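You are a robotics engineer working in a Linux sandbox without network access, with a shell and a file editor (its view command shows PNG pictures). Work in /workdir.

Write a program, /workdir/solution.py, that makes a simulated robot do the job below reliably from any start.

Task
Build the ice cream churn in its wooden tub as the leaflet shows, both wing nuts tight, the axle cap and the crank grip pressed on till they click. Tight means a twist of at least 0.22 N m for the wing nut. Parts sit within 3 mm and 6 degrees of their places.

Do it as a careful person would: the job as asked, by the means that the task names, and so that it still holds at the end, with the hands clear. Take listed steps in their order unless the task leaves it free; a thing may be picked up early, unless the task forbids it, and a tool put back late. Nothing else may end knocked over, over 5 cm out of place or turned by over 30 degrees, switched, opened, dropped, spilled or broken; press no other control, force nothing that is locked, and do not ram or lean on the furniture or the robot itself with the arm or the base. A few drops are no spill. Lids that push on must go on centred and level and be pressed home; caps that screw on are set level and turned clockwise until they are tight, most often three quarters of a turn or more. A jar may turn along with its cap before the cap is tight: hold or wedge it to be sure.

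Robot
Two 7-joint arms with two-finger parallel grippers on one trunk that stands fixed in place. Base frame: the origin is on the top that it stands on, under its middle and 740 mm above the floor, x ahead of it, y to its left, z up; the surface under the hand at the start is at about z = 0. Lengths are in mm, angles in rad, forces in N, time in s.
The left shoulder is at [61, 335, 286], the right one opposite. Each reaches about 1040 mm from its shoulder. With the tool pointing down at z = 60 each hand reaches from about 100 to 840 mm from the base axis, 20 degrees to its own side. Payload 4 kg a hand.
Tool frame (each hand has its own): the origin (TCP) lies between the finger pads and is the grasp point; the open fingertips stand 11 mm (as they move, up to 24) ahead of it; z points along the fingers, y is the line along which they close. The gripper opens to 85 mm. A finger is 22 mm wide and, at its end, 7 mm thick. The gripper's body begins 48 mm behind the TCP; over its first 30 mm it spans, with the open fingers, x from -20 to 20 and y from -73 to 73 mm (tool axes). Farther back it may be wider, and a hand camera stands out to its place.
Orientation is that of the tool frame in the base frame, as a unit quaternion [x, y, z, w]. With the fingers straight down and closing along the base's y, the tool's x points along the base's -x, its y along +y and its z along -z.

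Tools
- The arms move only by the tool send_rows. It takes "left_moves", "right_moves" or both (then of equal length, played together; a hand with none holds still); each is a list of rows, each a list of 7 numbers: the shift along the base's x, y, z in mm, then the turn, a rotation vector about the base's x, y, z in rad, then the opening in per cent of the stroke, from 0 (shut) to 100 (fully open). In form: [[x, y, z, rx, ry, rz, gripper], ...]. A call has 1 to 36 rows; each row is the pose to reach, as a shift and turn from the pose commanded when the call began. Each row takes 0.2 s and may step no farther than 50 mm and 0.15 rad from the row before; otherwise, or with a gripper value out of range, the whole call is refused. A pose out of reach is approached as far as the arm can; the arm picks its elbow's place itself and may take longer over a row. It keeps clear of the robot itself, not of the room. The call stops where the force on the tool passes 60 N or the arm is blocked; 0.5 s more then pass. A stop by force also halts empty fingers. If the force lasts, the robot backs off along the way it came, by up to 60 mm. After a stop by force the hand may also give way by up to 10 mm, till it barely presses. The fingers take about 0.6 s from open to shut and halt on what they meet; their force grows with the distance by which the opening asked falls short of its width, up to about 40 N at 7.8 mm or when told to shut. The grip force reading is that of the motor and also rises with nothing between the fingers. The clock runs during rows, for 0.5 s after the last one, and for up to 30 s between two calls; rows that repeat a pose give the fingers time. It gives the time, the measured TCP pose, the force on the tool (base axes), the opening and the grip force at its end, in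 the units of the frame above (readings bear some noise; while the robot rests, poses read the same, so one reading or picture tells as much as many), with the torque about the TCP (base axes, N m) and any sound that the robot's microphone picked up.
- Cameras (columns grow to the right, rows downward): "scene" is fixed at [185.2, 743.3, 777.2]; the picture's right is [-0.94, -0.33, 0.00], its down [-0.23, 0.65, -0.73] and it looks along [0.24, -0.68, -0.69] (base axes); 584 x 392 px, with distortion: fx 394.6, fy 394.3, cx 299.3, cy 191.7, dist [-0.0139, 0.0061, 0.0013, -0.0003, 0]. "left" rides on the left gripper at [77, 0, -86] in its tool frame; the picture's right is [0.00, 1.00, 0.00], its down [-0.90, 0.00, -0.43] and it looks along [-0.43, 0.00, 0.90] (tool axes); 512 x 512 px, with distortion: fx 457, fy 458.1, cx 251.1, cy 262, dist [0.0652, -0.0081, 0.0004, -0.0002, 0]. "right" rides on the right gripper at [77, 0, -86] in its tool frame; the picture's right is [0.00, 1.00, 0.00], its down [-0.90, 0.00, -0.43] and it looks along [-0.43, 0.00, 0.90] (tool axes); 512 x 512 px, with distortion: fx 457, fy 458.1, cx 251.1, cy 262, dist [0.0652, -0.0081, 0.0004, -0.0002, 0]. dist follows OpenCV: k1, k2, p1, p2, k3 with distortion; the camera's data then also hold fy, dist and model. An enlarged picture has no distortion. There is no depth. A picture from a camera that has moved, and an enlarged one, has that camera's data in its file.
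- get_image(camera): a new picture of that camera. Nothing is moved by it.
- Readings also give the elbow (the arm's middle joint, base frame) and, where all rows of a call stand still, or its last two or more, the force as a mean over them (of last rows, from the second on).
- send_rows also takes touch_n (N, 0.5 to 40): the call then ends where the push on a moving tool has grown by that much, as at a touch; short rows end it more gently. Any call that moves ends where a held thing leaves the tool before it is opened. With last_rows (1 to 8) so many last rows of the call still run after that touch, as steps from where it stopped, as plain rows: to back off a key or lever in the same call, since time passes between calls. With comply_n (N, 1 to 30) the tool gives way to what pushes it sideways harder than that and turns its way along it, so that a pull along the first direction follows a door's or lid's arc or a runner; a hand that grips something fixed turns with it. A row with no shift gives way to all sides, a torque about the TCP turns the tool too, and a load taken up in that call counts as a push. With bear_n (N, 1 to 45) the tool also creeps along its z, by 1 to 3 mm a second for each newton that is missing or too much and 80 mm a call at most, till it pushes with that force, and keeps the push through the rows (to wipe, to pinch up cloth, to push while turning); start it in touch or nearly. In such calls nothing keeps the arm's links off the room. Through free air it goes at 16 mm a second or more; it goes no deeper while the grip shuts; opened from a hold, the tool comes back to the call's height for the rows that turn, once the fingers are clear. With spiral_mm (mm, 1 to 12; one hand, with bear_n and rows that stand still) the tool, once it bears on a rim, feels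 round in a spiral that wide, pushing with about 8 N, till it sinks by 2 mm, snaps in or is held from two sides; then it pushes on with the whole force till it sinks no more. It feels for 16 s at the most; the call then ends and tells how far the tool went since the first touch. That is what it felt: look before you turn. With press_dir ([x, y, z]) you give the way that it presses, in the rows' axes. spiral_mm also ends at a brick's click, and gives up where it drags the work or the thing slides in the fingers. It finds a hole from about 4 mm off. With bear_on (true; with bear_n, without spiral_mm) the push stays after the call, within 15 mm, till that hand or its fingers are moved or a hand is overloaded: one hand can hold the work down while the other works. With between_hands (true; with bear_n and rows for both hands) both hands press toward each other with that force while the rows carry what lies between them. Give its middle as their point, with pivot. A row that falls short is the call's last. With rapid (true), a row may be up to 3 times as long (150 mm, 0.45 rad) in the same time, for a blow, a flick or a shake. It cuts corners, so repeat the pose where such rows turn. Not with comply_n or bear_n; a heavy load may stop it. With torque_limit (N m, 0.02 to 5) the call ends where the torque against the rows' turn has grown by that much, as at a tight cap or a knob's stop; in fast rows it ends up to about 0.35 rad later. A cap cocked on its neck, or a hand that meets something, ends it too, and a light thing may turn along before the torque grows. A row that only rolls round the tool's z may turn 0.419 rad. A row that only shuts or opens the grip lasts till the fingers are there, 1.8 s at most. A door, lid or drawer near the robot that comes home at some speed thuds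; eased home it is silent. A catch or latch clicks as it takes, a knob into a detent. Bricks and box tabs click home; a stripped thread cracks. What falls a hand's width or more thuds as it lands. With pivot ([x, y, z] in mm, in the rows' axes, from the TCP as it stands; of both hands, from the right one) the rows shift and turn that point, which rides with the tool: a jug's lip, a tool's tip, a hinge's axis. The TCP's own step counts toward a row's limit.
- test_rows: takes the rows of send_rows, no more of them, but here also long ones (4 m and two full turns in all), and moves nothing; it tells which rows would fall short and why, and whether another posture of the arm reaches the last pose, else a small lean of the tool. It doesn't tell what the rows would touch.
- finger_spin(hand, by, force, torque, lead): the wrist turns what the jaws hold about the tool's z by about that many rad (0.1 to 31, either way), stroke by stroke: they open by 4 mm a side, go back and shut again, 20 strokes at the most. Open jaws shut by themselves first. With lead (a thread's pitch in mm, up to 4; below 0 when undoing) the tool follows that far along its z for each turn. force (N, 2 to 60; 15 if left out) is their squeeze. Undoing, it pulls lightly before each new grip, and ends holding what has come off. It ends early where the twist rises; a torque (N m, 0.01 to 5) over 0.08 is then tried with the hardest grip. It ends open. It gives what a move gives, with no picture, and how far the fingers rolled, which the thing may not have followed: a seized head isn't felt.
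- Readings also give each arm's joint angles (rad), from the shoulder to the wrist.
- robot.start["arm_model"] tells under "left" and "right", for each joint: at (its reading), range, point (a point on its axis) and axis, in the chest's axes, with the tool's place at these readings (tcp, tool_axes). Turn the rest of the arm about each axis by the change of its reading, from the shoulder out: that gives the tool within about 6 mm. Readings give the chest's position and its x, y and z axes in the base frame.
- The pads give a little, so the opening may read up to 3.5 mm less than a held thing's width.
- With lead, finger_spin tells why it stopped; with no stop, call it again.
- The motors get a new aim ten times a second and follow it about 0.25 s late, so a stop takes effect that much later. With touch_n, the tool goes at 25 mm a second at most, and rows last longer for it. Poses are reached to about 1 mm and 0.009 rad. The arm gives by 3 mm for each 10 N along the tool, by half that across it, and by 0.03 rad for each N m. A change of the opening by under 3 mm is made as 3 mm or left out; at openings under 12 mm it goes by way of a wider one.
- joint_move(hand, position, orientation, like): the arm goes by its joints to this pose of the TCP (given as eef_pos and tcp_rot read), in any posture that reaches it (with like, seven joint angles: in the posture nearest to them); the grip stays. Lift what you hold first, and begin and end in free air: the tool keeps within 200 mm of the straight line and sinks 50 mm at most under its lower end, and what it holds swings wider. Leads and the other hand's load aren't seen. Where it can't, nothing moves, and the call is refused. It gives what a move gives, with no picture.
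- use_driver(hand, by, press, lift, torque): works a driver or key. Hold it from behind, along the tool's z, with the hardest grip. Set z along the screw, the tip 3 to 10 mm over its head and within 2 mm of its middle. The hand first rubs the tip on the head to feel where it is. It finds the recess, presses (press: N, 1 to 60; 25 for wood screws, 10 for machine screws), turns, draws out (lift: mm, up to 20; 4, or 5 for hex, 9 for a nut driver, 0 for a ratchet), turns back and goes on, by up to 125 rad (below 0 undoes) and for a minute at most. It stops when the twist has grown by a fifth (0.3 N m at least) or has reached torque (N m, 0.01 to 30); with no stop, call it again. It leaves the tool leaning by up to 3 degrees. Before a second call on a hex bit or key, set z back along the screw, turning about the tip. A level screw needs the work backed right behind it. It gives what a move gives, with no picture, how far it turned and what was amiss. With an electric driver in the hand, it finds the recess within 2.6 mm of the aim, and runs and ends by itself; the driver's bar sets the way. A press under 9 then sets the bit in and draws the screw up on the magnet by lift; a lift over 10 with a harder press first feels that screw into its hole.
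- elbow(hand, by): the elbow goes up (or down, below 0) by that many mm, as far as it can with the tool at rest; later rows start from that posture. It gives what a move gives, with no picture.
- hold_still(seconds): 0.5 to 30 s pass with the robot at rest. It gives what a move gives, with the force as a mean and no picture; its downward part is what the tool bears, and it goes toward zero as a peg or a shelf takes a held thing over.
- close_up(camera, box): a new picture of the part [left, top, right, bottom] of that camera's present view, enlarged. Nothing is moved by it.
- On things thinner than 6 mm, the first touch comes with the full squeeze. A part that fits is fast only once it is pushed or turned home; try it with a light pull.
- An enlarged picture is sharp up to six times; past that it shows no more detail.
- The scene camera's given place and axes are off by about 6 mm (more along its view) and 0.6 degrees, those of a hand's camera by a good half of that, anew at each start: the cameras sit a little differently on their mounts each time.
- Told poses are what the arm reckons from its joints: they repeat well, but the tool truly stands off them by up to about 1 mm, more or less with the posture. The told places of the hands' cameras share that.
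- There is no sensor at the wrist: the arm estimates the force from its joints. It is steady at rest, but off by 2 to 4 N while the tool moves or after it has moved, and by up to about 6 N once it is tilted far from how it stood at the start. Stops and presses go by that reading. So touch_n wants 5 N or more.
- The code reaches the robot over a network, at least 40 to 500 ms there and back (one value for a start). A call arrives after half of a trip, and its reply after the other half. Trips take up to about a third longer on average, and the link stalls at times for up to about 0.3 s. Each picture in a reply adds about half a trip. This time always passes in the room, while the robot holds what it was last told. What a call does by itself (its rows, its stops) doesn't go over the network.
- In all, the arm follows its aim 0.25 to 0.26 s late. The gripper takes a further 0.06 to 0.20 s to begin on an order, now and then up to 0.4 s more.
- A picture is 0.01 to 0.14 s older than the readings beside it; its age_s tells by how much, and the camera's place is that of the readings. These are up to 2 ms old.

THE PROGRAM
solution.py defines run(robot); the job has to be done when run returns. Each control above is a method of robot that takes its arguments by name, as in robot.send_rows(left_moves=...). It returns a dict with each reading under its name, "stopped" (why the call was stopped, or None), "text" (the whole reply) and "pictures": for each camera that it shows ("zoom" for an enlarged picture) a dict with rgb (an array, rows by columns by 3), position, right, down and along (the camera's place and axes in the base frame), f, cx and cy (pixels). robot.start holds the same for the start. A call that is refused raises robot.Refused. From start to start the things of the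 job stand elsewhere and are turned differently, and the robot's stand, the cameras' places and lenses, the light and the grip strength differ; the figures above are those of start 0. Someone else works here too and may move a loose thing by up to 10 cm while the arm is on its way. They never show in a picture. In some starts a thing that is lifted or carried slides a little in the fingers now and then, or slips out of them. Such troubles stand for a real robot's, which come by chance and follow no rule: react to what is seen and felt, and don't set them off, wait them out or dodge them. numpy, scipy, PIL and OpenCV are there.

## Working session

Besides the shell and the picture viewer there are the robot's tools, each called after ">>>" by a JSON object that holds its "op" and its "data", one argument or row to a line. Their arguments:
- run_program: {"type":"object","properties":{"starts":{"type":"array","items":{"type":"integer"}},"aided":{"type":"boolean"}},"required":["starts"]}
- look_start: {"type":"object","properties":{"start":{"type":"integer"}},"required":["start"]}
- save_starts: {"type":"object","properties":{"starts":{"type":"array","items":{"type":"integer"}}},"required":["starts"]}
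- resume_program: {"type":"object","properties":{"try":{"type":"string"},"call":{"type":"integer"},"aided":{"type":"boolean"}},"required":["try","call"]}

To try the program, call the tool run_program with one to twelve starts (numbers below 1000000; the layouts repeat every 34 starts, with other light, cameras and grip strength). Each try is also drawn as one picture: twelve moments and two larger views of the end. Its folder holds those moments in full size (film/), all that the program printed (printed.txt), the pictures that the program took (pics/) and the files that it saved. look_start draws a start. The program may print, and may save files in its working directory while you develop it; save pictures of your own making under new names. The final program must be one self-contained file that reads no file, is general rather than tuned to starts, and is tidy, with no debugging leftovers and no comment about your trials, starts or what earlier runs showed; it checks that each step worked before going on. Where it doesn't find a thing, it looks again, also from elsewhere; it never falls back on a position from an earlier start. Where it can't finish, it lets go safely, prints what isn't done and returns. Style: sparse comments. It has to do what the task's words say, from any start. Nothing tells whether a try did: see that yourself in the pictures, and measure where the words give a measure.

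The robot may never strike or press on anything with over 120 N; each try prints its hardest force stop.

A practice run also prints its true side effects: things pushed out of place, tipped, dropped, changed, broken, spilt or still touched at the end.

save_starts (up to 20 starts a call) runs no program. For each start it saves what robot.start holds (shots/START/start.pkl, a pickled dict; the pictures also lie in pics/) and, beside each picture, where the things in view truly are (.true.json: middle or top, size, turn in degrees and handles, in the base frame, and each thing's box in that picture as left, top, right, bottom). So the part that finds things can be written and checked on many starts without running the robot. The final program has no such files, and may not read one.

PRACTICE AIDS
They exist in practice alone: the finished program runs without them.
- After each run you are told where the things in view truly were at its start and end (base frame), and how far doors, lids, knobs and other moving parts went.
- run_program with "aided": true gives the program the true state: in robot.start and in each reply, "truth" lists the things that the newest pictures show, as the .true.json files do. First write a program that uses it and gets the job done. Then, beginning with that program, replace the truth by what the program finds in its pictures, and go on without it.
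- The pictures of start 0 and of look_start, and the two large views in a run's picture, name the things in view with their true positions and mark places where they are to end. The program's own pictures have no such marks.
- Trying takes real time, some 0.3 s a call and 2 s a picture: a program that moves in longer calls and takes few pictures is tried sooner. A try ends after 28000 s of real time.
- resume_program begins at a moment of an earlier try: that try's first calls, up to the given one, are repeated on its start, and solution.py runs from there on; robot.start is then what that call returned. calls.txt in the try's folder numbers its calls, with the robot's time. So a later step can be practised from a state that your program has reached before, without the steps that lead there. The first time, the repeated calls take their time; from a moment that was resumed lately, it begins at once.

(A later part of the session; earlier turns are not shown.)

```bash
cd /workdir && cat dev/p1_base.py dev/p2_shape.py dev/p3_parts.py
```

```text
"""Builds the ice cream churn in its tub, in the order of the leaflet.

Lengths are in mm and angles in rad; poses are 4 x 4 matrices.
"""
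import collections
import contextlib
import copy
import functools
import itertools

import cv2
import numpy as np
from scipy.ndimage import median_filter
from scipy.spatial import Delaunay, cKDTree
from scipy.spatial.distance import cdist
from scipy.spatial.transform import Rotation

PI = np.pi
X, Y, Z = np.eye(3)
HANDS = ("left", "right")


class Trouble(Exception):
    """A step did not work out."""


class Unclear(Trouble):
    """A picture does not show how a part sits in the fingers."""


class Lost(Trouble):
    """A part is not where it was."""


# ---------------------------------------------------------------- geometry

def unit(v):
    v = np.asarray(v, float)
    return v / np.maximum(np.linalg.norm(v, axis=-1, keepdims=True), 1e-12)


def norm(v):
    return float(np.linalg.norm(v))


def wrap(angle, period=2 * PI):
    return (angle + period / 2) % period - period / 2


def pose(at=(0, 0, 0), rot=None):
    T = np.eye(4)
    T[:3, 3] = at
    if rot is not None:
        T[:3, :3] = rot
    return T


def shift(x=0.0, y=0.0, z=0.0):
    return pose((x, y, z))


def turn(vector):
    return pose(rot=cv2.Rodrigues(np.asarray(vector, float))[0])


def flat(x, y, yaw, z=0.0):
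    return shift(x, y, z) @ turn(Z * yaw)


def about(point, vector):
    return pose(point) @ turn(vector) @ pose(-np.asarray(point))


def nudge(step):
    return pose(step[:3]) @ turn(step[3:])


def inv(T):
    return pose(-T[:3, :3].T @ T[:3, 3], T[:3, :3].T)


def apply(T, points):
    return np.asarray(points, float) @ T[:3, :3].T + T[:3, 3]


def rotvec(T):
    return Rotation.from_matrix(T[:3, :3]).as_rotvec()


def heading(v):
    return float(np.arctan2(v[1], v[0]))


def yaw_of(T):
    return heading(T[:3, 0])


def lean_of(T):
    return angle_between(T[:3, 2], Z)


def way(angle):
    return np.array([np.cos(angle), np.sin(angle), 0.0])


def angle_between(a, b):
    return float(np.arctan2(norm(np.cross(a, b)), np.dot(a, b)))


def swing(a, b):
    """The shortest turn that takes direction a to b, as a rotation vector."""
    return unit(np.cross(a, b)) * angle_between(a, b)


def circle(r, at=(0, 0), first=0.0, last=2 * PI):
    a = np.linspace(first, last, 49)
    return np.c_[at[0] + r * np.cos(a), at[1] + r * np.sin(a)]


def rectangle(width, depth, at=(0, 0)):
    return np.array([[1, -1], [1, 1], [-1, 1], [-1, -1]]) * (width / 2, depth / 2) + at


def spaced(path, step):
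    """Evenly spaced points along a polyline, and its direction at each."""
    legs = np.diff(path, axis=0)
    ends = np.cumsum(np.linalg.norm(legs, axis=1))
    count = max(16, int(ends[-1] / step / 4) * 4)
    along = (np.arange(count) + 0.5) * ends[-1] / count
    k = np.searchsorted(ends, along)
    return path[k + 1] - unit(legs[k]) * (ends[k] - along)[:, None], unit(legs[k])


def raised(points, z):
    return np.c_[points, np.full(len(points), z)]

# ---------------------------------------------------------------- shapes

class Raster:
    """A plane figure, slightly shrunk, for quick inside tests."""

    def __init__(self, outline, holes=(), cell=0.25):
        self.low, self.cell = outline.min(0) - 1.0, cell
        size = ((outline.max(0) + 1.0 - self.low) / cell).astype(int) + 1
        mask = np.zeros(size[::-1], np.uint8)
        for ring, value in [(outline, 1)] + [(h, 0) for h in holes]:
            cv2.fillPoly(mask, [np.round((ring - self.low) / cell).astype(np.int32)], value)
        self.mask = cv2.erode(mask, np.ones((3, 3), np.uint8)) > 0

    def holds(self, u, v):
        i = np.clip((u - self.low[0]) / self.cell + 0.5, 0, self.mask.shape[1] - 1).astype(int)
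        j = np.clip((v - self.low[1]) / self.cell + 0.5, 0, self.mask.shape[0] - 1).astype(int)
        return self.mask[j, i]


class Shape:
    """The solids of a part and the edges that a camera can see of it.

    An edge sample is a row: a point, the tangent there, and for a rounded edge the way
    out of the material, as such an edge shows only on the far side.
    """

    def __init__(self, step):
        self.step = step
        self.edges = np.zeros((0, 9))
        self.walls = np.zeros((0, 6))
        self.solids = []
        self.skin = np.zeros((0, 3))

    def outline(self, ring, z, frame=np.eye(4), rounded=False):
        """Adds an anticlockwise outline at height z."""
        p, t = spaced(np.r_[ring, ring[:1]], self.step)
        t = raised(t, 0) @ frame[:3, :3].T
        self.edges = np.r_[self.edges, np.c_[apply(frame, raised(p, z)), t, np.cross(t, frame[:3, 2]) * rounded]]
        return self

    def line(self, a, b):
        a, b = np.array(a, float), np.array(b, float)
        count = max(2, int(norm(b - a) / self.step))
        p = a + np.outer((np.arange(count) + 0.5) / count, b - a)
        self.edges = np.r_[self.edges, np.c_[p, np.tile(unit(b - a), (count, 1)), 0 * p]]
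        return self

    def prism(self, ring, z0, z1, holes=(), faces="tb", frame=np.eye(4)):
        """Adds an upright prism, with the edges of its top, bottom or vertical corners."""
        raster, back = Raster(ring, holes), inv(frame)

        def solid(p):
            q = apply(back, p)
            return raster.holds(q[..., 0], q[..., 1]) & (q[..., 2] > z0 + 0.3) & (q[..., 2] < z1 - 0.3)

        self.solids.append(solid)
        rim = np.r_[ring, spaced(np.r_[ring, ring[:1]], 1.5 * self.step)[0]]
        skin = [raised(rim, z) for z in np.linspace(z0, z1, int((z1 - z0) / self.step / 1.5) + 2)]
        grid = np.mgrid[tuple(map(slice, ring.min(0), ring.max(0), [2 * self.step] * 2))].reshape(2, -1).T
        skin.append(raised(grid[raster.holds(*grid.T)], z1))
        self.skin = np.r_[self.skin, apply(frame, np.concatenate(skin))]
        for face, z in (("b", z0), ("t", z1)):
            if face in faces:
                for edge in (ring, *holes):
                    self.outline(edge, z, frame)
        if "v" in faces:
            for p in ring:
                self.line(apply(frame, [*p, z0]), apply(frame, [*p, z1]))
        return self

    def lathe(self, profile, rings=(), at=(0, 0), walls=None):
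        """Adds a turned solid; its (r, z) profile runs up the outside and down the inside."""
        profile = np.array(profile, float)
        raster = Raster(np.where(profile * (1, 0) + (0, 1) > 0, profile, -1.0))
        self.solids.append(lambda p: raster.holds(np.hypot(p[..., 0] - at[0], p[..., 1] - at[1]), p[..., 2]))
        for r, z in np.r_[profile, spaced(profile, 1.5 * self.step)[0]]:
            self.skin = np.r_[self.skin, raised(spaced(circle(r + 0.01, at), 1.5 * self.step)[0], z)]
        for r, z in profile[list(rings)]:
            self.outline(circle(r, at), z)
        for k, (a, b) in enumerate(zip(profile, profile[1:])):
            if b[1] - a[1] > 1.5 and a[0] > 0 and (walls is None or k in walls):
                count = max(1, round(norm(b - a) / self.step))
                for s in (np.arange(count) + 0.5) / count:
                    self.walls = np.r_[self.walls, [[*at, *(a + s * (b - a)), *unit(b - a)]]]
        return self

    def box(self):
        return np.array([self.skin.min(0), self.skin.max(0)])

    def tree(self):
        return cKDTree(self.skin)

    def sparse(self):
        """A few points that are spread over the whole surface."""
        picked, apart = [], np.full(len(self.skin), np.inf)
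        while apart.max() > 5 and len(picked) < 150:
            picked.append(self.skin[apart.argmax()])
            apart = np.minimum(apart, np.linalg.norm(self.skin - picked[-1], axis=1))
        return np.array(picked)

    def grounded(self, T):
        """The same pose, raised or lowered till the shape touches the table."""
        return shift(z=-apply(T, self.skin)[:, 2].min()) @ T

    def near(self, point, radius):
        """The same solids, with only the edges round a point."""
        piece = copy.copy(self)
        piece.edges = self.edges[np.linalg.norm(self.edges[:, :3] - point, axis=1) < radius]
        x, y, r, z = self.walls.T[:4]
        piece.walls = self.walls[np.hypot(np.hypot(x - point[0], y - point[1]) + r, z - point[2]) < radius]
        return piece

    def samples(self, eye):
        """All edge samples, with the contours of turned solids as seen from the eye."""
        x, y, r, z, dr, dz = self.walls.T
        dx, dy = eye[0] - x, eye[1] - y
        cos = (r + dr / dz * (eye[2] - z)) / np.maximum(np.hypot(dx, dy), 1e-6)
        rows = [self.edges[((eye - self.edges[:, :3]) * self.edges[:, 6:]).sum(1) <= 0, :6]]
        for side in (1, -1):
            a = np.arctan2(dy, dx) + side * np.arccos(np.clip(cos, -1, 1))
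            c, s = np.cos(a), np.sin(a)
            contour = np.c_[x + r * c, y + r * s, z, dr * c, dr * s, dz]
            rows.append(contour[abs(cos) < 0.9])
        return np.concatenate(rows)

    def hides(self, points, eye):
        """Which points have this shape between them and the eye."""
        low, high = self.box
        ray = unit(eye - points) + 1e-9
        a, b = (low - points) / ray, (high - points) / ray
        near, far = np.maximum(np.minimum(a, b).max(1), 0.8), np.maximum(a, b).min(1)
        hit = np.flatnonzero(near < far)
        hidden = np.zeros(len(points), bool)
        if len(hit):
            count = int(np.clip((far - near)[hit].max() / 0.8, 2, 120))
            s = near[hit, None] + (far - near)[hit, None] * np.linspace(0, 1, count) ** 1.5
            p = points[hit, None] + ray[hit, None] * s[..., None]
            for solid in self.solids:
                hidden[hit] |= solid(p).any(1)
        return hidden


def cogs(teeth, root, tip, phase=0.0):
    tooth = np.array([(root, -2.0), (tip - 2.7, -2.0), (tip, -0.8), (tip, 0.8), (tip - 2.7, 2.0), (root, 2.0)])
    return np.concatenate([tooth @ turn(Z * 2 * PI * (k + phase) / teeth)[:2, :2].T for k in range(teeth)])


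def rounded(width, depth, r):
    middles = rectangle(width - 2 * r, depth - 2 * r)
    return np.concatenate([circle(r, m, (k - 1) * PI / 2, k * PI / 2)[::12] for k, m in enumerate(middles)])


def make_block():
    s = Shape(2.5).prism(rounded(48, 22, 2.5), 0, 124, faces="b").outline(rounded(47.4, 21.4, 2.5), 123.3, rounded=True)
    for p in rectangle(46.8, 20.8):
        s.line((*p, 3), (*p, 122))
    return s.lathe([(0, 125), (7, 125), (7, 130.3), (6.3, 131), (0, 131)], rings=(2,))


def make_can():
    return Shape(3.0).lathe([(0, 0), (46, 0), (46, 128), (44.6, 128), (44.6, 2), (0, 2)], rings=(1, 2, 3))


def make_paddle():
    s = Shape(2.0).prism(rectangle(7, 7), 161, 171, faces="tv")
    s.lathe([(0, 10), (5, 10), (5, 161), (0, 161)], rings=(2,))
    s.prism(rectangle(80, 6), 0, 7, faces="t").prism(rectangle(5, 80), 0, 6, faces="t")
    for side in (1, -1):
        s.prism(rectangle(5, 5, (37.5 * side, 0)), 7, 104, faces="tv")
        for z in (30, 62, 94):
            s.prism(rectangle(30, 8, (20 * side, 0)), z - 4, z + 4, faces="")
    return s


def make_cover():
    profile = [(41, 0), (44, 0), (44, 6), (49, 6), (49, 9), (14, 9), (14, 21), (6.1, 21), (6.1, 6), (41, 6)]
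    return Shape(2.0).lathe(profile, rings=(3, 4, 5, 6, 7), walls=(5,))


def make_bridge():
    half = np.r_[circle(20, (48, 0), 0.927, PI - 0.927)[::8], circle(22, (0, 0), 0.814, PI - 0.814)[::6]]
    back = (half * (1, -1))[::-1]
    ring = np.r_[circle(16, (112, 0), -PI / 2, PI / 2)[::2], half, circle(16, (-112, 0), PI / 2, 1.5 * PI)[::2], back]
    s = Shape(2.5).prism(ring, 0, 10, [circle(4.6, (112, 0)), circle(4.6, (-112, 0)), circle(8.3)])
    s.lathe([(0, 10), (11, 10), (11, 18), (0, 18)], rings=(2,), at=(48, 0))
    return s.lathe([(0, 18), (5, 18), (5, 50), (4, 51), (0, 51)], rings=(2, 3), at=(48, 0))


def make_nut():
    s = Shape(1.0).lathe([(4.2, 0), (8, 0), (8, 10.8), (4.2, 10.8)], rings=(0, 1, 2, 3))
    wing = np.array([(7, 2), (17, 8), (19, 18), (13, 18), (7, 10)], float)
    for side in (0, PI):
        s.prism(wing, -2, 2, faces="tbv", frame=turn(Z * side) @ turn(X * PI / 2))
    return s


def make_bush():
    return Shape(1.0).lathe([(5.4, 0), (7.8, 0), (7.8, 10), (12.5, 10), (12.5, 18), (5.4, 18)], rings=(0, 1, 3, 4, 5))


def make_small_gear():
    return Shape(1.2).prism(cogs(12, 14.2, 20.5), 0, 10, [rectangle(7.8, 7.8)])


def make_large_gear():
    s = Shape(1.5).prism(cogs(20, 26.2, 32.5, 0.5), 0, 10, [circle(5.6)])
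    s.lathe([(5.6, 10), (15, 10), (15, 14), (5.6, 14)], rings=(2,))
    return s.prism(rectangle(18, 18), 14, 22, [circle(5.6)], "tv")


def make_crank():
    ring = np.r_[circle(10, (62, 0), -1.44, 1.44)[::2], circle(18, (0, 0), 1.44, 2 * PI - 1.44)[::2]]
    s = Shape(1.5).prism(ring, 0, 8, [rectangle(19.1, 19.1)])
    return s.lathe([(0, 8), (4, 8), (4, 29), (3, 30), (0, 30)], rings=(3,), at=(62, 0))


def make_cap():
    s = Shape(1.0).lathe([(5, 0), (11, 0), (11, 12), (9, 15), (0, 16), (0, 12), (5, 12)], rings=(1,), walls=(1,))
    return s.outline(circle(10.8), 13, rounded=True)


def make_grip():
    profile = [(4.3, 0), (10.5, 0), (9.5, 10), (13.5, 29), (13.2, 32), (9, 39), (0, 40), (0, 22), (4.3, 22)]
    return Shape(1.2).lathe(profile, rings=(0, 1, 5))


def make_tub():
    s = Shape(2.5)
    s.lathe([(0, 0), (90, 0), (93, 114), (85, 114), (82, 12), (0, 12)], rings=(2, 3), walls=())
    s.lathe([(51.4, 12), (51.4, 22), (48, 22), (46.8, 20.3), (46.8, 12)], rings=(1, 3), walls=())
    for side in (1, -1):
        at = (0, 66 * side)
        s.prism(rectangle(56.4, 29, at), 12, 74.9, [rectangle(50.6, 24.3, at)], "t")
        at = (112 * side, 0)
        s.prism(rectangle(32, 26, (108 * side, 0)), 108, 120, faces="")
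        s.lathe([(0, 120), (9, 120), (9, 159), (8, 160), (0, 160)], rings=(2,), at=at)
        s.lathe([(0, 160), (4, 160), (4, 178.5), (3, 180), (0, 180)], rings=(3,), at=at, walls=(1,))
    return s


def make_leaflet():
    board = shift(0, -97, 11) @ turn(X * PI / 3)
    s = Shape(8.0).prism(rectangle(420, 297, (0, 148.5)), -6, 0, faces="t", frame=board)
    return s.prism(rectangle(420, 193), 0, 4, faces="")


def make_finger():
    profile = np.array([(0, 0), (0, -70), (28, -70), (26, -45), (12, -20), (8, 0)], float)
    return Shape(4.0).prism(profile, -12, 12, faces="", frame=pose(rot=np.c_[Y, Z, X]))


class Kind:
    """A sort of part.

    period: the turn that maps it onto itself, 0 if it is round; guise: a turn that nearly does.
    clarity: how well its edges show in a close picture.
    blob: the width and the height of its patch in a picture from above.
    tones: its colour against the table, each with how far it may stray.
    holds: pinches that can build it in; spare: pinches that can only move it about.
    falls: its directions that can point down when it rests other than upright.
    """

    def __init__(self, name, shape, period, clarity, blob, tones, holds=(), spare=(), falls=(), guise=None):
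        self.name, self.shape, self.period, self.clarity, self.blob = name, shape, period, clarity, blob
        self.tones = {"red": (0.01, 0.06), "blue": (-0.02, 0.07), **tones}
        self.holds, self.spare = list(holds), list(spare)
        self.rests = [np.eye(4)] + [shape.grounded(turn(swing(down + 1e-6 * X, -Z))) for down in falls]
        self.turns = [turn(Z * a) for a in np.arange(0, 6.28, period or PI / 12)]
        self.guises = [turn(Z * a) for a in np.arange(guise, period - 0.01, guise)] if guise else []


# The middle of a pinch, the heading of its closing line, the width there, and how far the fingertips go past it.
Pinch = collections.namedtuple("Pinch", "middle heading width depth")


def all_round(middle, width, depth, count=8):
    return [Pinch(middle, k * PI / count, width, depth) for k in range(count)]


RED = dict(red=(0.85, 0.25), blue=(-0.05, 0.15))
STEEL = dict(busy=(1, 0.4))
TUB = Kind("tub", make_tub(), PI, 0.75, (170, 70), dict(bright=(-0.6, 0.5), red=(0.19, 0.08), blue=(-0.23, 0.1)))
LEAFLET = Kind("leaflet", make_leaflet(), 2 * PI, 0.85, (300, 130), {})
BLOCK = Kind("freezer block", make_block(), PI, 0.75, (45, 85), dict(red=(-0.5, 0.2), blue=(0.3, 0.13)),
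             holds=[Pinch((0, 0, 116), PI / 2, 22, 9), Pinch((0, 0, 116), 0, 48, 9)],
             spare=[Pinch((0, 0, 85), PI / 2, 22, 9), Pinch((0, 0, 85), 0, 48, 9)], falls=[Y, X])
CAN = Kind("cream can", make_can(), 0, 0.58, (90, 110), dict(bright=(-0.8, 0.45)),
           holds=[Pinch((44.6, 0, 116), 0, 4, 12)], falls=[X])
PADDLE = Kind("paddle", make_paddle(), PI, 0.5, (70, 60), STEEL, holds=all_round((0, 0, 148), 10, 13, 4),
              spare=all_round((0, 0, 125), 10, 9), guise=PI / 2,
              falls=[(0.39, 0.9, 0.2), (0.39, -0.9, 0.2), (0.7, 0.7, 0), (0.7, -0.7, 0)])
COVER = Kind("cover", make_cover(), 0, 0.6, (95, 9), dict(bright=(0.03, 0.25), red=(-0.1, 0.04), blue=(0.03, 0.04)),
             holds=[Pinch((0, 0, 16), 0, 28, 5.2)], falls=[Z])
BRIDGE = Kind("bridge", make_bridge(), 2 * PI, 0.82, (130, 10), RED, holds=[Pinch((0, 0, 5), PI / 2, 34, 3.0)],
              spare=all_round((48, 0, 38), 10, 12), falls=[(0.04, 0.94, 0.35), (0.04, -0.94, 0.35)], guise=PI)
NUT = Kind("wing nut", make_nut(), PI, 0.37, (22, 9), STEEL, holds=[Pinch((0, 0, 6), PI / 2 - 0.3, 16, 3.5)],
           spare=[Pinch((0, 0, 6), PI / 2 + 0.3, 16, 3.5), Pinch((0, 0, 15), 0, 38, 9)], falls=[(0, 0.77, 0.64), Y, Z])
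BUSH = Kind("bush", make_bush(), 0, 0.75, (25, 15), dict(red=(0.22, 0.12), blue=(-0.7, 0.3)),
            holds=[Pinch((0, 0, 14), 0, 25, 2.5)], falls=[Z, (0.9, 0, -0.43)])
SMALL_GEAR = Kind("small gear", make_small_gear(), PI / 2, 0.55, (38, 9), dict(red=(0.21, 0.1), blue=(-0.9, 0.3)),
                  holds=[Pinch((0, 0, 5), k * PI / 12, 40, 3.3) for k in (1, 3, 5)], guise=PI / 6)
LARGE_GEAR = Kind("large gear", make_large_gear(), PI / 2, 0.55, (60, 11),
                  dict(bright=(0.35, 0.4), blue=(-0.08, 0.12), busy=(1, 0.5)), holds=[Pinch((0, 0, 18), 0, 18, 2.8)],
                  spare=all_round((0, 0, 5), 64, 3.3, 5), falls=[Z, (0.46, 0, 0.89)], guise=PI / 10)
CRANK = Kind("crank", make_crank(), 2 * PI, 0.82, (55, 8), RED, holds=[Pinch((0, 0, 4), PI / 2, 36, 2.4)],
             spare=all_round((62, 0, 21), 8, 9), falls=[(0.12, 0.95, 0.28), (0.12, -0.95, 0.28), (-0.27, 0, 0.96)])
CAP = Kind("axle cap", make_cap(), 0, 0.7, (22, 12), dict(bright=(-0.95, 0.3)),
           holds=[Pinch((0, 0, 9), 0, 22, 5)], falls=[Z, X])
GRIP = Kind("crank grip", make_grip(), 0, 0.7, (30, 14), dict(red=(0.19, 0.07), blue=(-0.33, 0.09)),
            holds=[Pinch((0, 0, 29), 0, 27, 9)], falls=[(0.99, 0, -0.1)])
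FINGER = make_finger()


class Thing:
    """One part: its pose where that is known, and its seat in the tub once it is built in."""

    def __init__(self, kind):
        self.kind, self.shape, self.name = kind, kind.shape, kind.name
        self.T = self.seat = None

    @property
    def middle(self):
        return apply(self.T, self.shape.box.mean(0))

    def surroundings(self, margin):
        points = apply(self.T, self.shape.sparse)
        return np.concatenate([points + margin * way(a) for a in np.arange(4) * PI / 2])
```

```bash
cd /workdir && cat dev/p4_view.py dev/p5_arm.py
```

```text
# ---------------------------------------------------------------- pictures

class Camera:
    """What a pinhole camera at pose T can see past the things that block it."""

    def __init__(self, T, f, centre, size, blockers):
        self.T, self.f, self.centre, self.size, self.blockers = T, f, np.array(centre), np.array(size), blockers

    @property
    def eye(self):
        return self.T[:3, 3]

    def depth(self, points):
        return (points - self.eye) @ self.T[:3, 2]

    def project(self, points):
        q = (points - self.eye) @ self.T[:3, :3]
        return self.centre + self.f * q[..., :2] / np.maximum(q[..., 2:], 1.0)

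    def inside(self, uv, margin=6):
        return ((uv > margin) & (uv < self.size - 1 - margin)).all(-1)

    def on_plane(self, uv, z):
        uv = np.asarray(uv, float)
        ray = np.concatenate([(uv - self.centre) / self.f, np.ones_like(uv[..., :1])], -1) @ self.T[:3, :3].T
        return self.eye + ray * ((z - self.eye[2]) / np.minimum(ray[..., 2:], -0.02))

    def scale(self, point):
        """Pixels per mm at a point."""
        return self.f / max(self.depth(point), 1.0)

    def sees(self, points, others=()):
        seen = self.inside(self.project(points))
        for shape, T in [*self.blockers, *others]:
            back = inv(T)
            seen[seen] = ~shape.hides(apply(back, points[seen]), apply(back, self.eye))
        return seen

    def edges_of(self, shape, T, others=(), most=1000):
        """The edge samples of a shape at pose T that should be in sight."""
        rows = shape.samples(apply(inv(T), self.eye))
        rows = rows[::len(rows) // most + 1]
        p = apply(T, rows[:, :3])
        across = np.linalg.norm(np.cross(rows[:, 3:6] @ T[:3, :3].T, unit(p - self.eye)), axis=1)
        return rows[self.sees(p, [(shape, T), *others]) & (across > 0.3)]

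    def trace(self, rows, T):
        """Pixels of edge samples, and the normals of the edges there."""
        p = apply(T, rows[:, :3])
        uv = self.project(p)
        t = unit(self.project(p + 0.1 * rows[:, 3:6] @ T[:3, :3].T) - uv)
        return uv, np.c_[t[:, 1], -t[:, 0]]


class View(Camera):
    """A picture without distortion, and the camera that took it."""

    def __init__(self, picture, T, blockers):
        self.rgb = picture["rgb"]
        super().__init__(T, picture["f"], (picture["cx"], picture["cy"]), self.rgb.shape[1::-1], blockers)
        if "dist" in picture:
            lens, plain = (np.array([[self.f, 0, self.centre[0]], [0, fy, self.centre[1]], [0, 0, 1]])
                           for fy in (picture["fy"], self.f))
            dist = np.array(picture["dist"], float)
            maps = cv2.initUndistortRectifyMap(lens, dist, None, plain, self.rgb.shape[1::-1], cv2.CV_32FC1)
            self.rgb = cv2.remap(self.rgb, *maps, cv2.INTER_CUBIC, borderMode=cv2.BORDER_REPLICATE)
        self.log = cv2.GaussianBlur(np.log(self.rgb.astype(np.float32) + 20), (0, 0), 0.8)
        gx, gy = (cv2.Sobel(self.log, cv2.CV_32F, *d, scale=1 / 8) for d in ((1, 0), (0, 1)))
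        a, b, c = (gx * gx).sum(2), (gy * gy).sum(2), (gx * gy).sum(2)
        self.energy = a + b
        self.faint = float(np.clip(3 * np.sqrt(np.percentile(self.energy, 35)), 0.012, 0.04))
        self.fields = {0: np.dstack([a - b, 2 * c]) / (self.energy + self.faint ** 2)[..., None]}

    def tones(self):
        """How much brighter, redder, bluer and busier than the bare table each pixel is."""
        r, g, b = self.log.transpose(2, 0, 1)
        tones = np.dstack([(r + g + b) / 3, r - g, b - g])
        small = cv2.resize(tones, (48, 48), interpolation=cv2.INTER_AREA)
        usual = np.median(small[:36].reshape(-1, 3), 0)
        table = np.clip(median_filter(small, (17, 17, 1)), usual - (0.35, 0.06, 0.06), usual + (0.35, 0.06, 0.06))
        bright, red, blue = np.float32(tones - cv2.resize(cv2.blur(table, (5, 5)), r.shape[::-1])).transpose(2, 0, 1)
        busy = cv2.GaussianBlur(self.energy / (self.energy + 0.04 ** 2), (0, 0), 1.5)
        return dict(bright=np.clip(bright, -0.95, 0.35), red=red, blue=blue, busy=busy)

    def pick(self, image, uv):
        uv = uv.astype(np.float32)
        return cv2.remap(image, uv[..., 0], uv[..., 1], cv2.INTER_LINEAR, borderMode=cv2.BORDER_REPLICATE)

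    def find_edges(self, uv, normal, reach):
        """Offset to the clearest edge near each pixel along its normal, and that edge's strength."""
        s = np.arange(-np.ceil(reach) - 2, np.ceil(reach) + 2.1, 0.5)
        line = uv[:, None] + normal[:, None] * s[:, None]
        side = np.c_[-normal[:, 1], normal[:, 0]][:, None]
        colour = sum(self.pick(self.log, line + k * side) for k in (-1.5, 0, 1.5)) / 3
        slope = np.linalg.norm(colour[:, 4:] - colour[:, :-4], axis=2) / 2
        s = s[3:-3]
        before, here, after = slope[:, :-2], slope[:, 1:-1], slope[:, 2:]
        merit = np.sqrt(here) * np.exp(-0.5 * (s / (0.7 * reach)) ** 2) * ((here >= before) & (here > after))
        k = merit.argmax(1)
        i = np.arange(len(k))
        bend = np.minimum(before[i, k] - 2 * here[i, k] + after[i, k], -1e-9)
        offset = s[k] + np.clip(0.25 * (before[i, k] - after[i, k]) / bend, -0.5, 0.5)
        return offset, here[i, k] * (merit[i, k] > 0)

    def measure(self, rows, T, reach):
        """For each edge sample: its place, the shift that moves it across its edge, its miss and its weight."""
        p = apply(T, rows[:, :3])
        uv, normal = self.trace(rows, T)
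        scale = self.scale(p.mean(0))
        offset, strength = self.find_edges(uv, normal, max(reach * scale, 1.5))
        slope = np.stack([((self.project(p + 0.01 * e) - uv) * normal).sum(1) / 0.01 for e in np.eye(3)], 1)
        weight = strength ** 2 / (strength ** 2 + self.faint ** 2) * self.inside(uv)
        return p, slope / scale, offset / scale, weight

    def field(self, blur):
        """Edge direction at each pixel (as the doubled angle), faint edges counting less."""
        blur = max(0.5, round(2 * blur) / 2)
        if blur not in self.fields:
            self.fields[blur] = cv2.GaussianBlur(self.fields[0], (0, 0), blur)
        return self.fields[blur]

    def agreement(self, uv, normal, blur):
        """How well the picture has edges at these pixels with these normals, from -1 to 1."""
        found = self.pick(self.field(blur), uv)
        doubled = np.c_[normal[:, 0] ** 2 - normal[:, 1] ** 2, 2 * normal[:, 0] * normal[:, 1]]
        return (found * doubled).sum(2).mean(1)

    def score(self, shape, T, others=(), slack=0.15):
        rows = self.edges_of(shape, T, others)
        if len(rows) < 12:
            return 0.0
        uv, normal = self.trace(rows, T)
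        return float(self.agreement(uv[None], normal, slack * self.scale(T[:3, 3]))[0])


def twist_columns(frame, points, slope):
    """How the misses change with a small shift and turn in the given frame."""
    local = slope @ frame[:3, :3]
    return np.c_[local, np.cross(apply(inv(frame), points), local)]


def robust_step(A, miss, weight, sigma, state, reach):
    """A least-squares step that ignores outliers and is drawn toward a zero state."""
    step, prior = np.zeros(len(sigma)), 1 / np.maximum(sigma, 1e-7) ** 2
    for width in (2, 1, 0.5, 0.35):
        w = weight / (1 + ((miss - A @ step) / (width * reach)) ** 2) ** 2
        step = np.linalg.solve(A.T @ (A * w[:, None]) + np.diag(prior), A.T @ (w * miss) - prior * state)
    return step


def refine(views, shape, T, sigma, reach=3.0, others=(), frame=None):
    """Fits a pose to the edges in some pictures; sigma tells how free it is in the frame's six ways."""
    frame = pose(T[:3, 3]) if frame is None else frame
    state, fitted, edges = np.zeros(6), T, None
    for k, span in enumerate(np.geomspace(reach, max(0.6, 1.2 / views[0].scale(T[:3, 3])), 6)):
        edges = edges if k % 3 else [view.edges_of(shape, fitted, others) for view in views]
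        found = [view.measure(rows, fitted, span) for view, rows in zip(views, edges) if len(rows) >= 12]
        if not found:
            return T
        p, slope, miss, weight = map(np.concatenate, zip(*found))
        weight *= EDGE_TRUST * len(found) / len(p)
        state += robust_step(twist_columns(frame, p, slope), miss, weight, np.array(sigma, float), state, span)
        fitted = frame @ nudge(state) @ inv(frame) @ T
    return fitted


def calibrate(views, told, shape, T, others):
    """A camera's true pose on its mount, and a thing's pose, from several pictures of it."""
    count = len(views)
    sigma = np.r_[ON_TABLE, [4] * 3, [0.008] * 3, [0.15] * 3 * count]
    state, frame = np.zeros(len(sigma)), pose(T[:3, 3])
    fitted = T
    for span in (6, 5, 4, 3, 2, 1.5, 1, 0.8, 0.8):
        blocks = []
        for k, view in enumerate(views):
            p, slope, miss, weight = view.measure(view.edges_of(shape, fitted, others), fitted, span)
            jitter = np.kron(np.eye(count)[k], -slope)
            columns = np.c_[twist_columns(frame, p, slope), -twist_columns(view.T, p, slope), jitter]
            blocks.append((columns, miss, weight * 10 * EDGE_TRUST / len(p)))
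        state += robust_step(*map(np.concatenate, zip(*blocks)), sigma, state, span)
        fitted, mount = frame @ nudge(state[:6]) @ inv(frame) @ T, nudge(state[6:12])
        for view, camera, jitter in zip(views, told, state[12:].reshape(-1, 3)):
            view.T = pose(jitter) @ camera @ mount
    return mount, fitted


def best_shift(view, shape, T, radius, step, others=()):
    """Slides a pose over the table to where the picture's edges agree best with it."""
    rows = view.edges_of(shape, T, others, most=170)
    if len(rows) < 15:
        return -1.0, T
    span = np.arange(-radius, radius + step / 2, step)
    shifts = raised([p for p in itertools.product(span, span) if norm(p) < radius + step / 2], 0)
    uv = view.project(apply(T, rows[:, :3]) + shifts[:, None])
    scores = view.agreement(uv, view.trace(rows, T)[1], 0.5 * step * view.scale(T[:3, 3]))
    return scores.max() * len(rows) / (len(rows) + 10), pose(shifts[scores.argmax()]) @ T


def search(view, shape, rest, period, centre, radius, others=()):
    """The best fit of a shape that rests near a point, turned any way about the upright."""
    middle = apply(rest, shape.sparse.mean(0)) * (1, 1, 0)
    extent = np.linalg.norm((apply(rest, shape.sparse) - middle)[:, :2], axis=1).max()
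    finest = max(0.8, 1.3 / view.scale(centre))
    step = max(radius / 5, finest)
    yaws = np.linspace(0, period, int(period * extent / step / 2) + 1, endpoint=False)
    poses = [flat(*centre[:2], yaw) @ pose(-middle) @ rest for yaw in yaws]
    found = [best_shift(view, shape, T, radius, step) for T in poses]
    while step > 1.5 * finest:
        radius, step = step, max(step / 2.5, finest)
        yaws = np.array([0, -2, 2][:3 if period else 1]) * step / extent
        poses = [T for _, T in sorted(found, key=lambda f: -f[0])[:4]]
        poses = [about(apply(T, shape.sparse.mean(0)), Z * yaw) @ T for T in poses for yaw in yaws]
        found = [best_shift(view, shape, T, radius, step) for T in poses]
    poses = [T for _, T in sorted(found, key=lambda f: -f[0])[:2]]
    poses = [refine([view], shape, T, (20, 20, 0, 0, 0, bool(period)), 2 * step, others) for T in poses]
    return max(((view.score(shape, T, others), T) for T in poses), key=lambda f: f[0])


def pinpoint(view, shape, T, point, yaws, others):
    """The score and pose of a small feature that lies within a few mm of where it is expected."""
    poses = [about(point, Z * yaw) @ T for yaw in yaws]
    T = max((best_shift(view, shape, T, 4.0, 0.3, others) for T in poses), key=lambda found: found[0])[1]
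    T = refine([view], shape, T, (1, 1, 0, 0, 0, 0.05 * (len(yaws) > 1)), 0.6, others, pose(point))
    return view.score(shape, T, others), T


def patches(view, kind, free, most, height):
    """Places at this height where the picture has a patch of this kind's colour and size."""
    like = np.exp(-0.5 * sum(((view.tones[name] - tone) / spread) ** 2 for name, (tone, spread) in kind.tones.items())) * free
    width = kind.blob[0]
    sigma = 0.3 * width * view.scale(view.on_plane(np.array(like.shape) / 2, height))
    shrink = max(1, int(sigma / 2.5))
    like = cv2.resize(like, None, fx=1 / shrink, fy=1 / shrink, interpolation=cv2.INTER_AREA)
    inner, outer = (cv2.GaussianBlur(like, (0, 0), k * sigma / shrink) for k in (1, 2.2))
    if width < 35:
        r = int(3 * sigma / shrink) + 1
        outer = (outer + cv2.dilate(inner, cv2.circle(np.zeros((2 * r + 1,) * 2, np.uint8), (r, r), r, 1))) / 2
    response = inner - outer
    j, i = np.nonzero((response == cv2.dilate(response, np.ones((7, 7)))) & (response > 0.03))
    order = np.argsort(-response[j, i])[:most]
    return view.on_plane((np.c_[i, j][order] + 0.5) * shrink - 0.5, height)


def uncovered(view, scenery, balls):
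    """The pixels that show neither the fingers nor any of these things and balls."""
    free = np.ones(view.rgb.shape[:2], np.uint8)
    for ball in balls[view.depth(balls[:, :3]) > 2 * balls[:, 3]]:
        u, v = view.project(ball[:3])
        cv2.circle(free, (int(u), int(v)), int(0.85 * ball[3] * view.scale(ball[:3])), 0, -1)
    for shape, T in [*view.blockers, *scenery]:
        points = apply(T, shape.sparse)
        if view.depth(points).min() > 5:
            hull = cv2.convexHull(np.clip(view.project(points), -5000, 5000).astype(np.int32))
            cv2.fillConvexPoly(free, hull, 0)
    return cv2.erode(free, np.ones((5, 5), np.uint8))


def locate(view, kind, rest, centre, radius, others=()):
    """The score and pose of a part that rests near a point."""
    upright = abs(rest[2, 2]) > 0.99
    score, T = search(view, kind.shape, rest, kind.period if upright else 2 * PI, centre, radius, others)
    guises = [refine([view], kind.shape, T @ guise, ON_TABLE, 2.0, others) for guise in kind.guises if upright]
    score, T = max([(score, T)] + [(view.score(kind.shape, T, others), T) for T in guises], key=lambda f: f[0])
    return score * min(1.0, 1.25 * view.sees(apply(T, kind.shape.sparse), others).mean()), T


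EDGE_TRUST = 300.0
ON_TABLE = (20, 20, 0, 0, 0, 1)

# ---------------------------------------------------------------- the arms

class Arm:
    """Kinematics of one arm, which works with its elbow straight up."""

    def __init__(self, hand, start):
        model = start["arm_model"][hand]
        chest = pose(start["chest position"], np.transpose(start["chest axes"]))
        self.points = apply(chest, model["point"])
        self.axes = unit(model["axis"]) @ chest[:3, :3].T
        self.tool = chest @ pose(model["tcp"], Rotation.from_matrix(np.transpose(model["tool_axes"])).as_matrix())
        for k in reversed(range(7)):
            back = self.joint(k, -model["at"][k])
            self.points[k + 1:] = apply(back, self.points[k + 1:])
            self.axes[k + 1:] = self.axes[k + 1:] @ back[:3, :3].T
            self.tool = back @ self.tool
        self.low, self.high = np.transpose(model["range"]) + np.outer((1, -1), JOINT_MARGINS)
        self.root = flat(*self.points[0, :2], heading(self.axes[1]) - PI / 2, self.points[1, 2])
        self.signs = np.sign((self.axes @ self.root[:3, :3])[range(7), (2, 1, 2, 1, 2, 1, 2)])
        self.upper, self.fore, self.reach = np.diff([*self.points[1::2, 2], self.tool[2, 3]])
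        self.offset = apply(inv(self.root), self.tool[:3, 3])[1]

    def joint(self, k, angle):
        T = turn(self.axes[k] * angle)
        T[:3, 3] = self.points[k] - T[:3, :3] @ self.points[k]
        return T

    def place(self, q):
        """The tool's pose, and where shoulder, elbow and wrist are."""
        T, bends = np.eye(4), []
        for k in range(7):
            T = T @ self.joint(k, q[k])
            if k % 2:
                bends.append(apply(T, self.points[k]))
        return T @ self.tool, bends

    def solve(self, T):
        """The joint angles that put the tool at T, or None."""
        x, y, z = apply(inv(self.root), T[:3, 3] - self.reach * T[:3, 2])
        out = np.sqrt(max(x * x + y * y - self.offset ** 2, 0))
        cos = (out * out + z * z - self.upper ** 2 - self.fore ** 2) / (2 * self.upper * self.fore)
        if out < 80 or abs(cos) > 1:
            return None
        bearing, elbow = np.arctan2(y, x) - np.arctan2(self.offset, out), np.arccos(cos)
        lean = np.arctan2(out, z) - np.arctan2(self.fore * np.sin(elbow), self.upper + self.fore * cos)
        forearm = self.root @ turn(Z * bearing) @ turn(Y * (lean + elbow))
        R = forearm[:3, :3].T @ T[:3, :3] @ self.tool[:3, :3].T @ self.root[:3, :3]
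        s = 1 if R[0, 2] > -0.3 * abs(R[1, 2]) else -1
        wrist = np.arctan2(s * R[1, 2], s * R[0, 2]), s * np.arccos(min(R[2, 2], 1)), np.arctan2(s * R[2, 1], -s * R[2, 0])
        q = self.signs * (bearing, lean, 0, elbow, *wrist)
        return q if (q > self.low).all() and (q < self.high).all() and abs(q[5]) > 0.2 else None


JOINT_MARGINS = (0.1, 0.1, 0.1, 0.1, 0.1, 0.08, 0.2)
```

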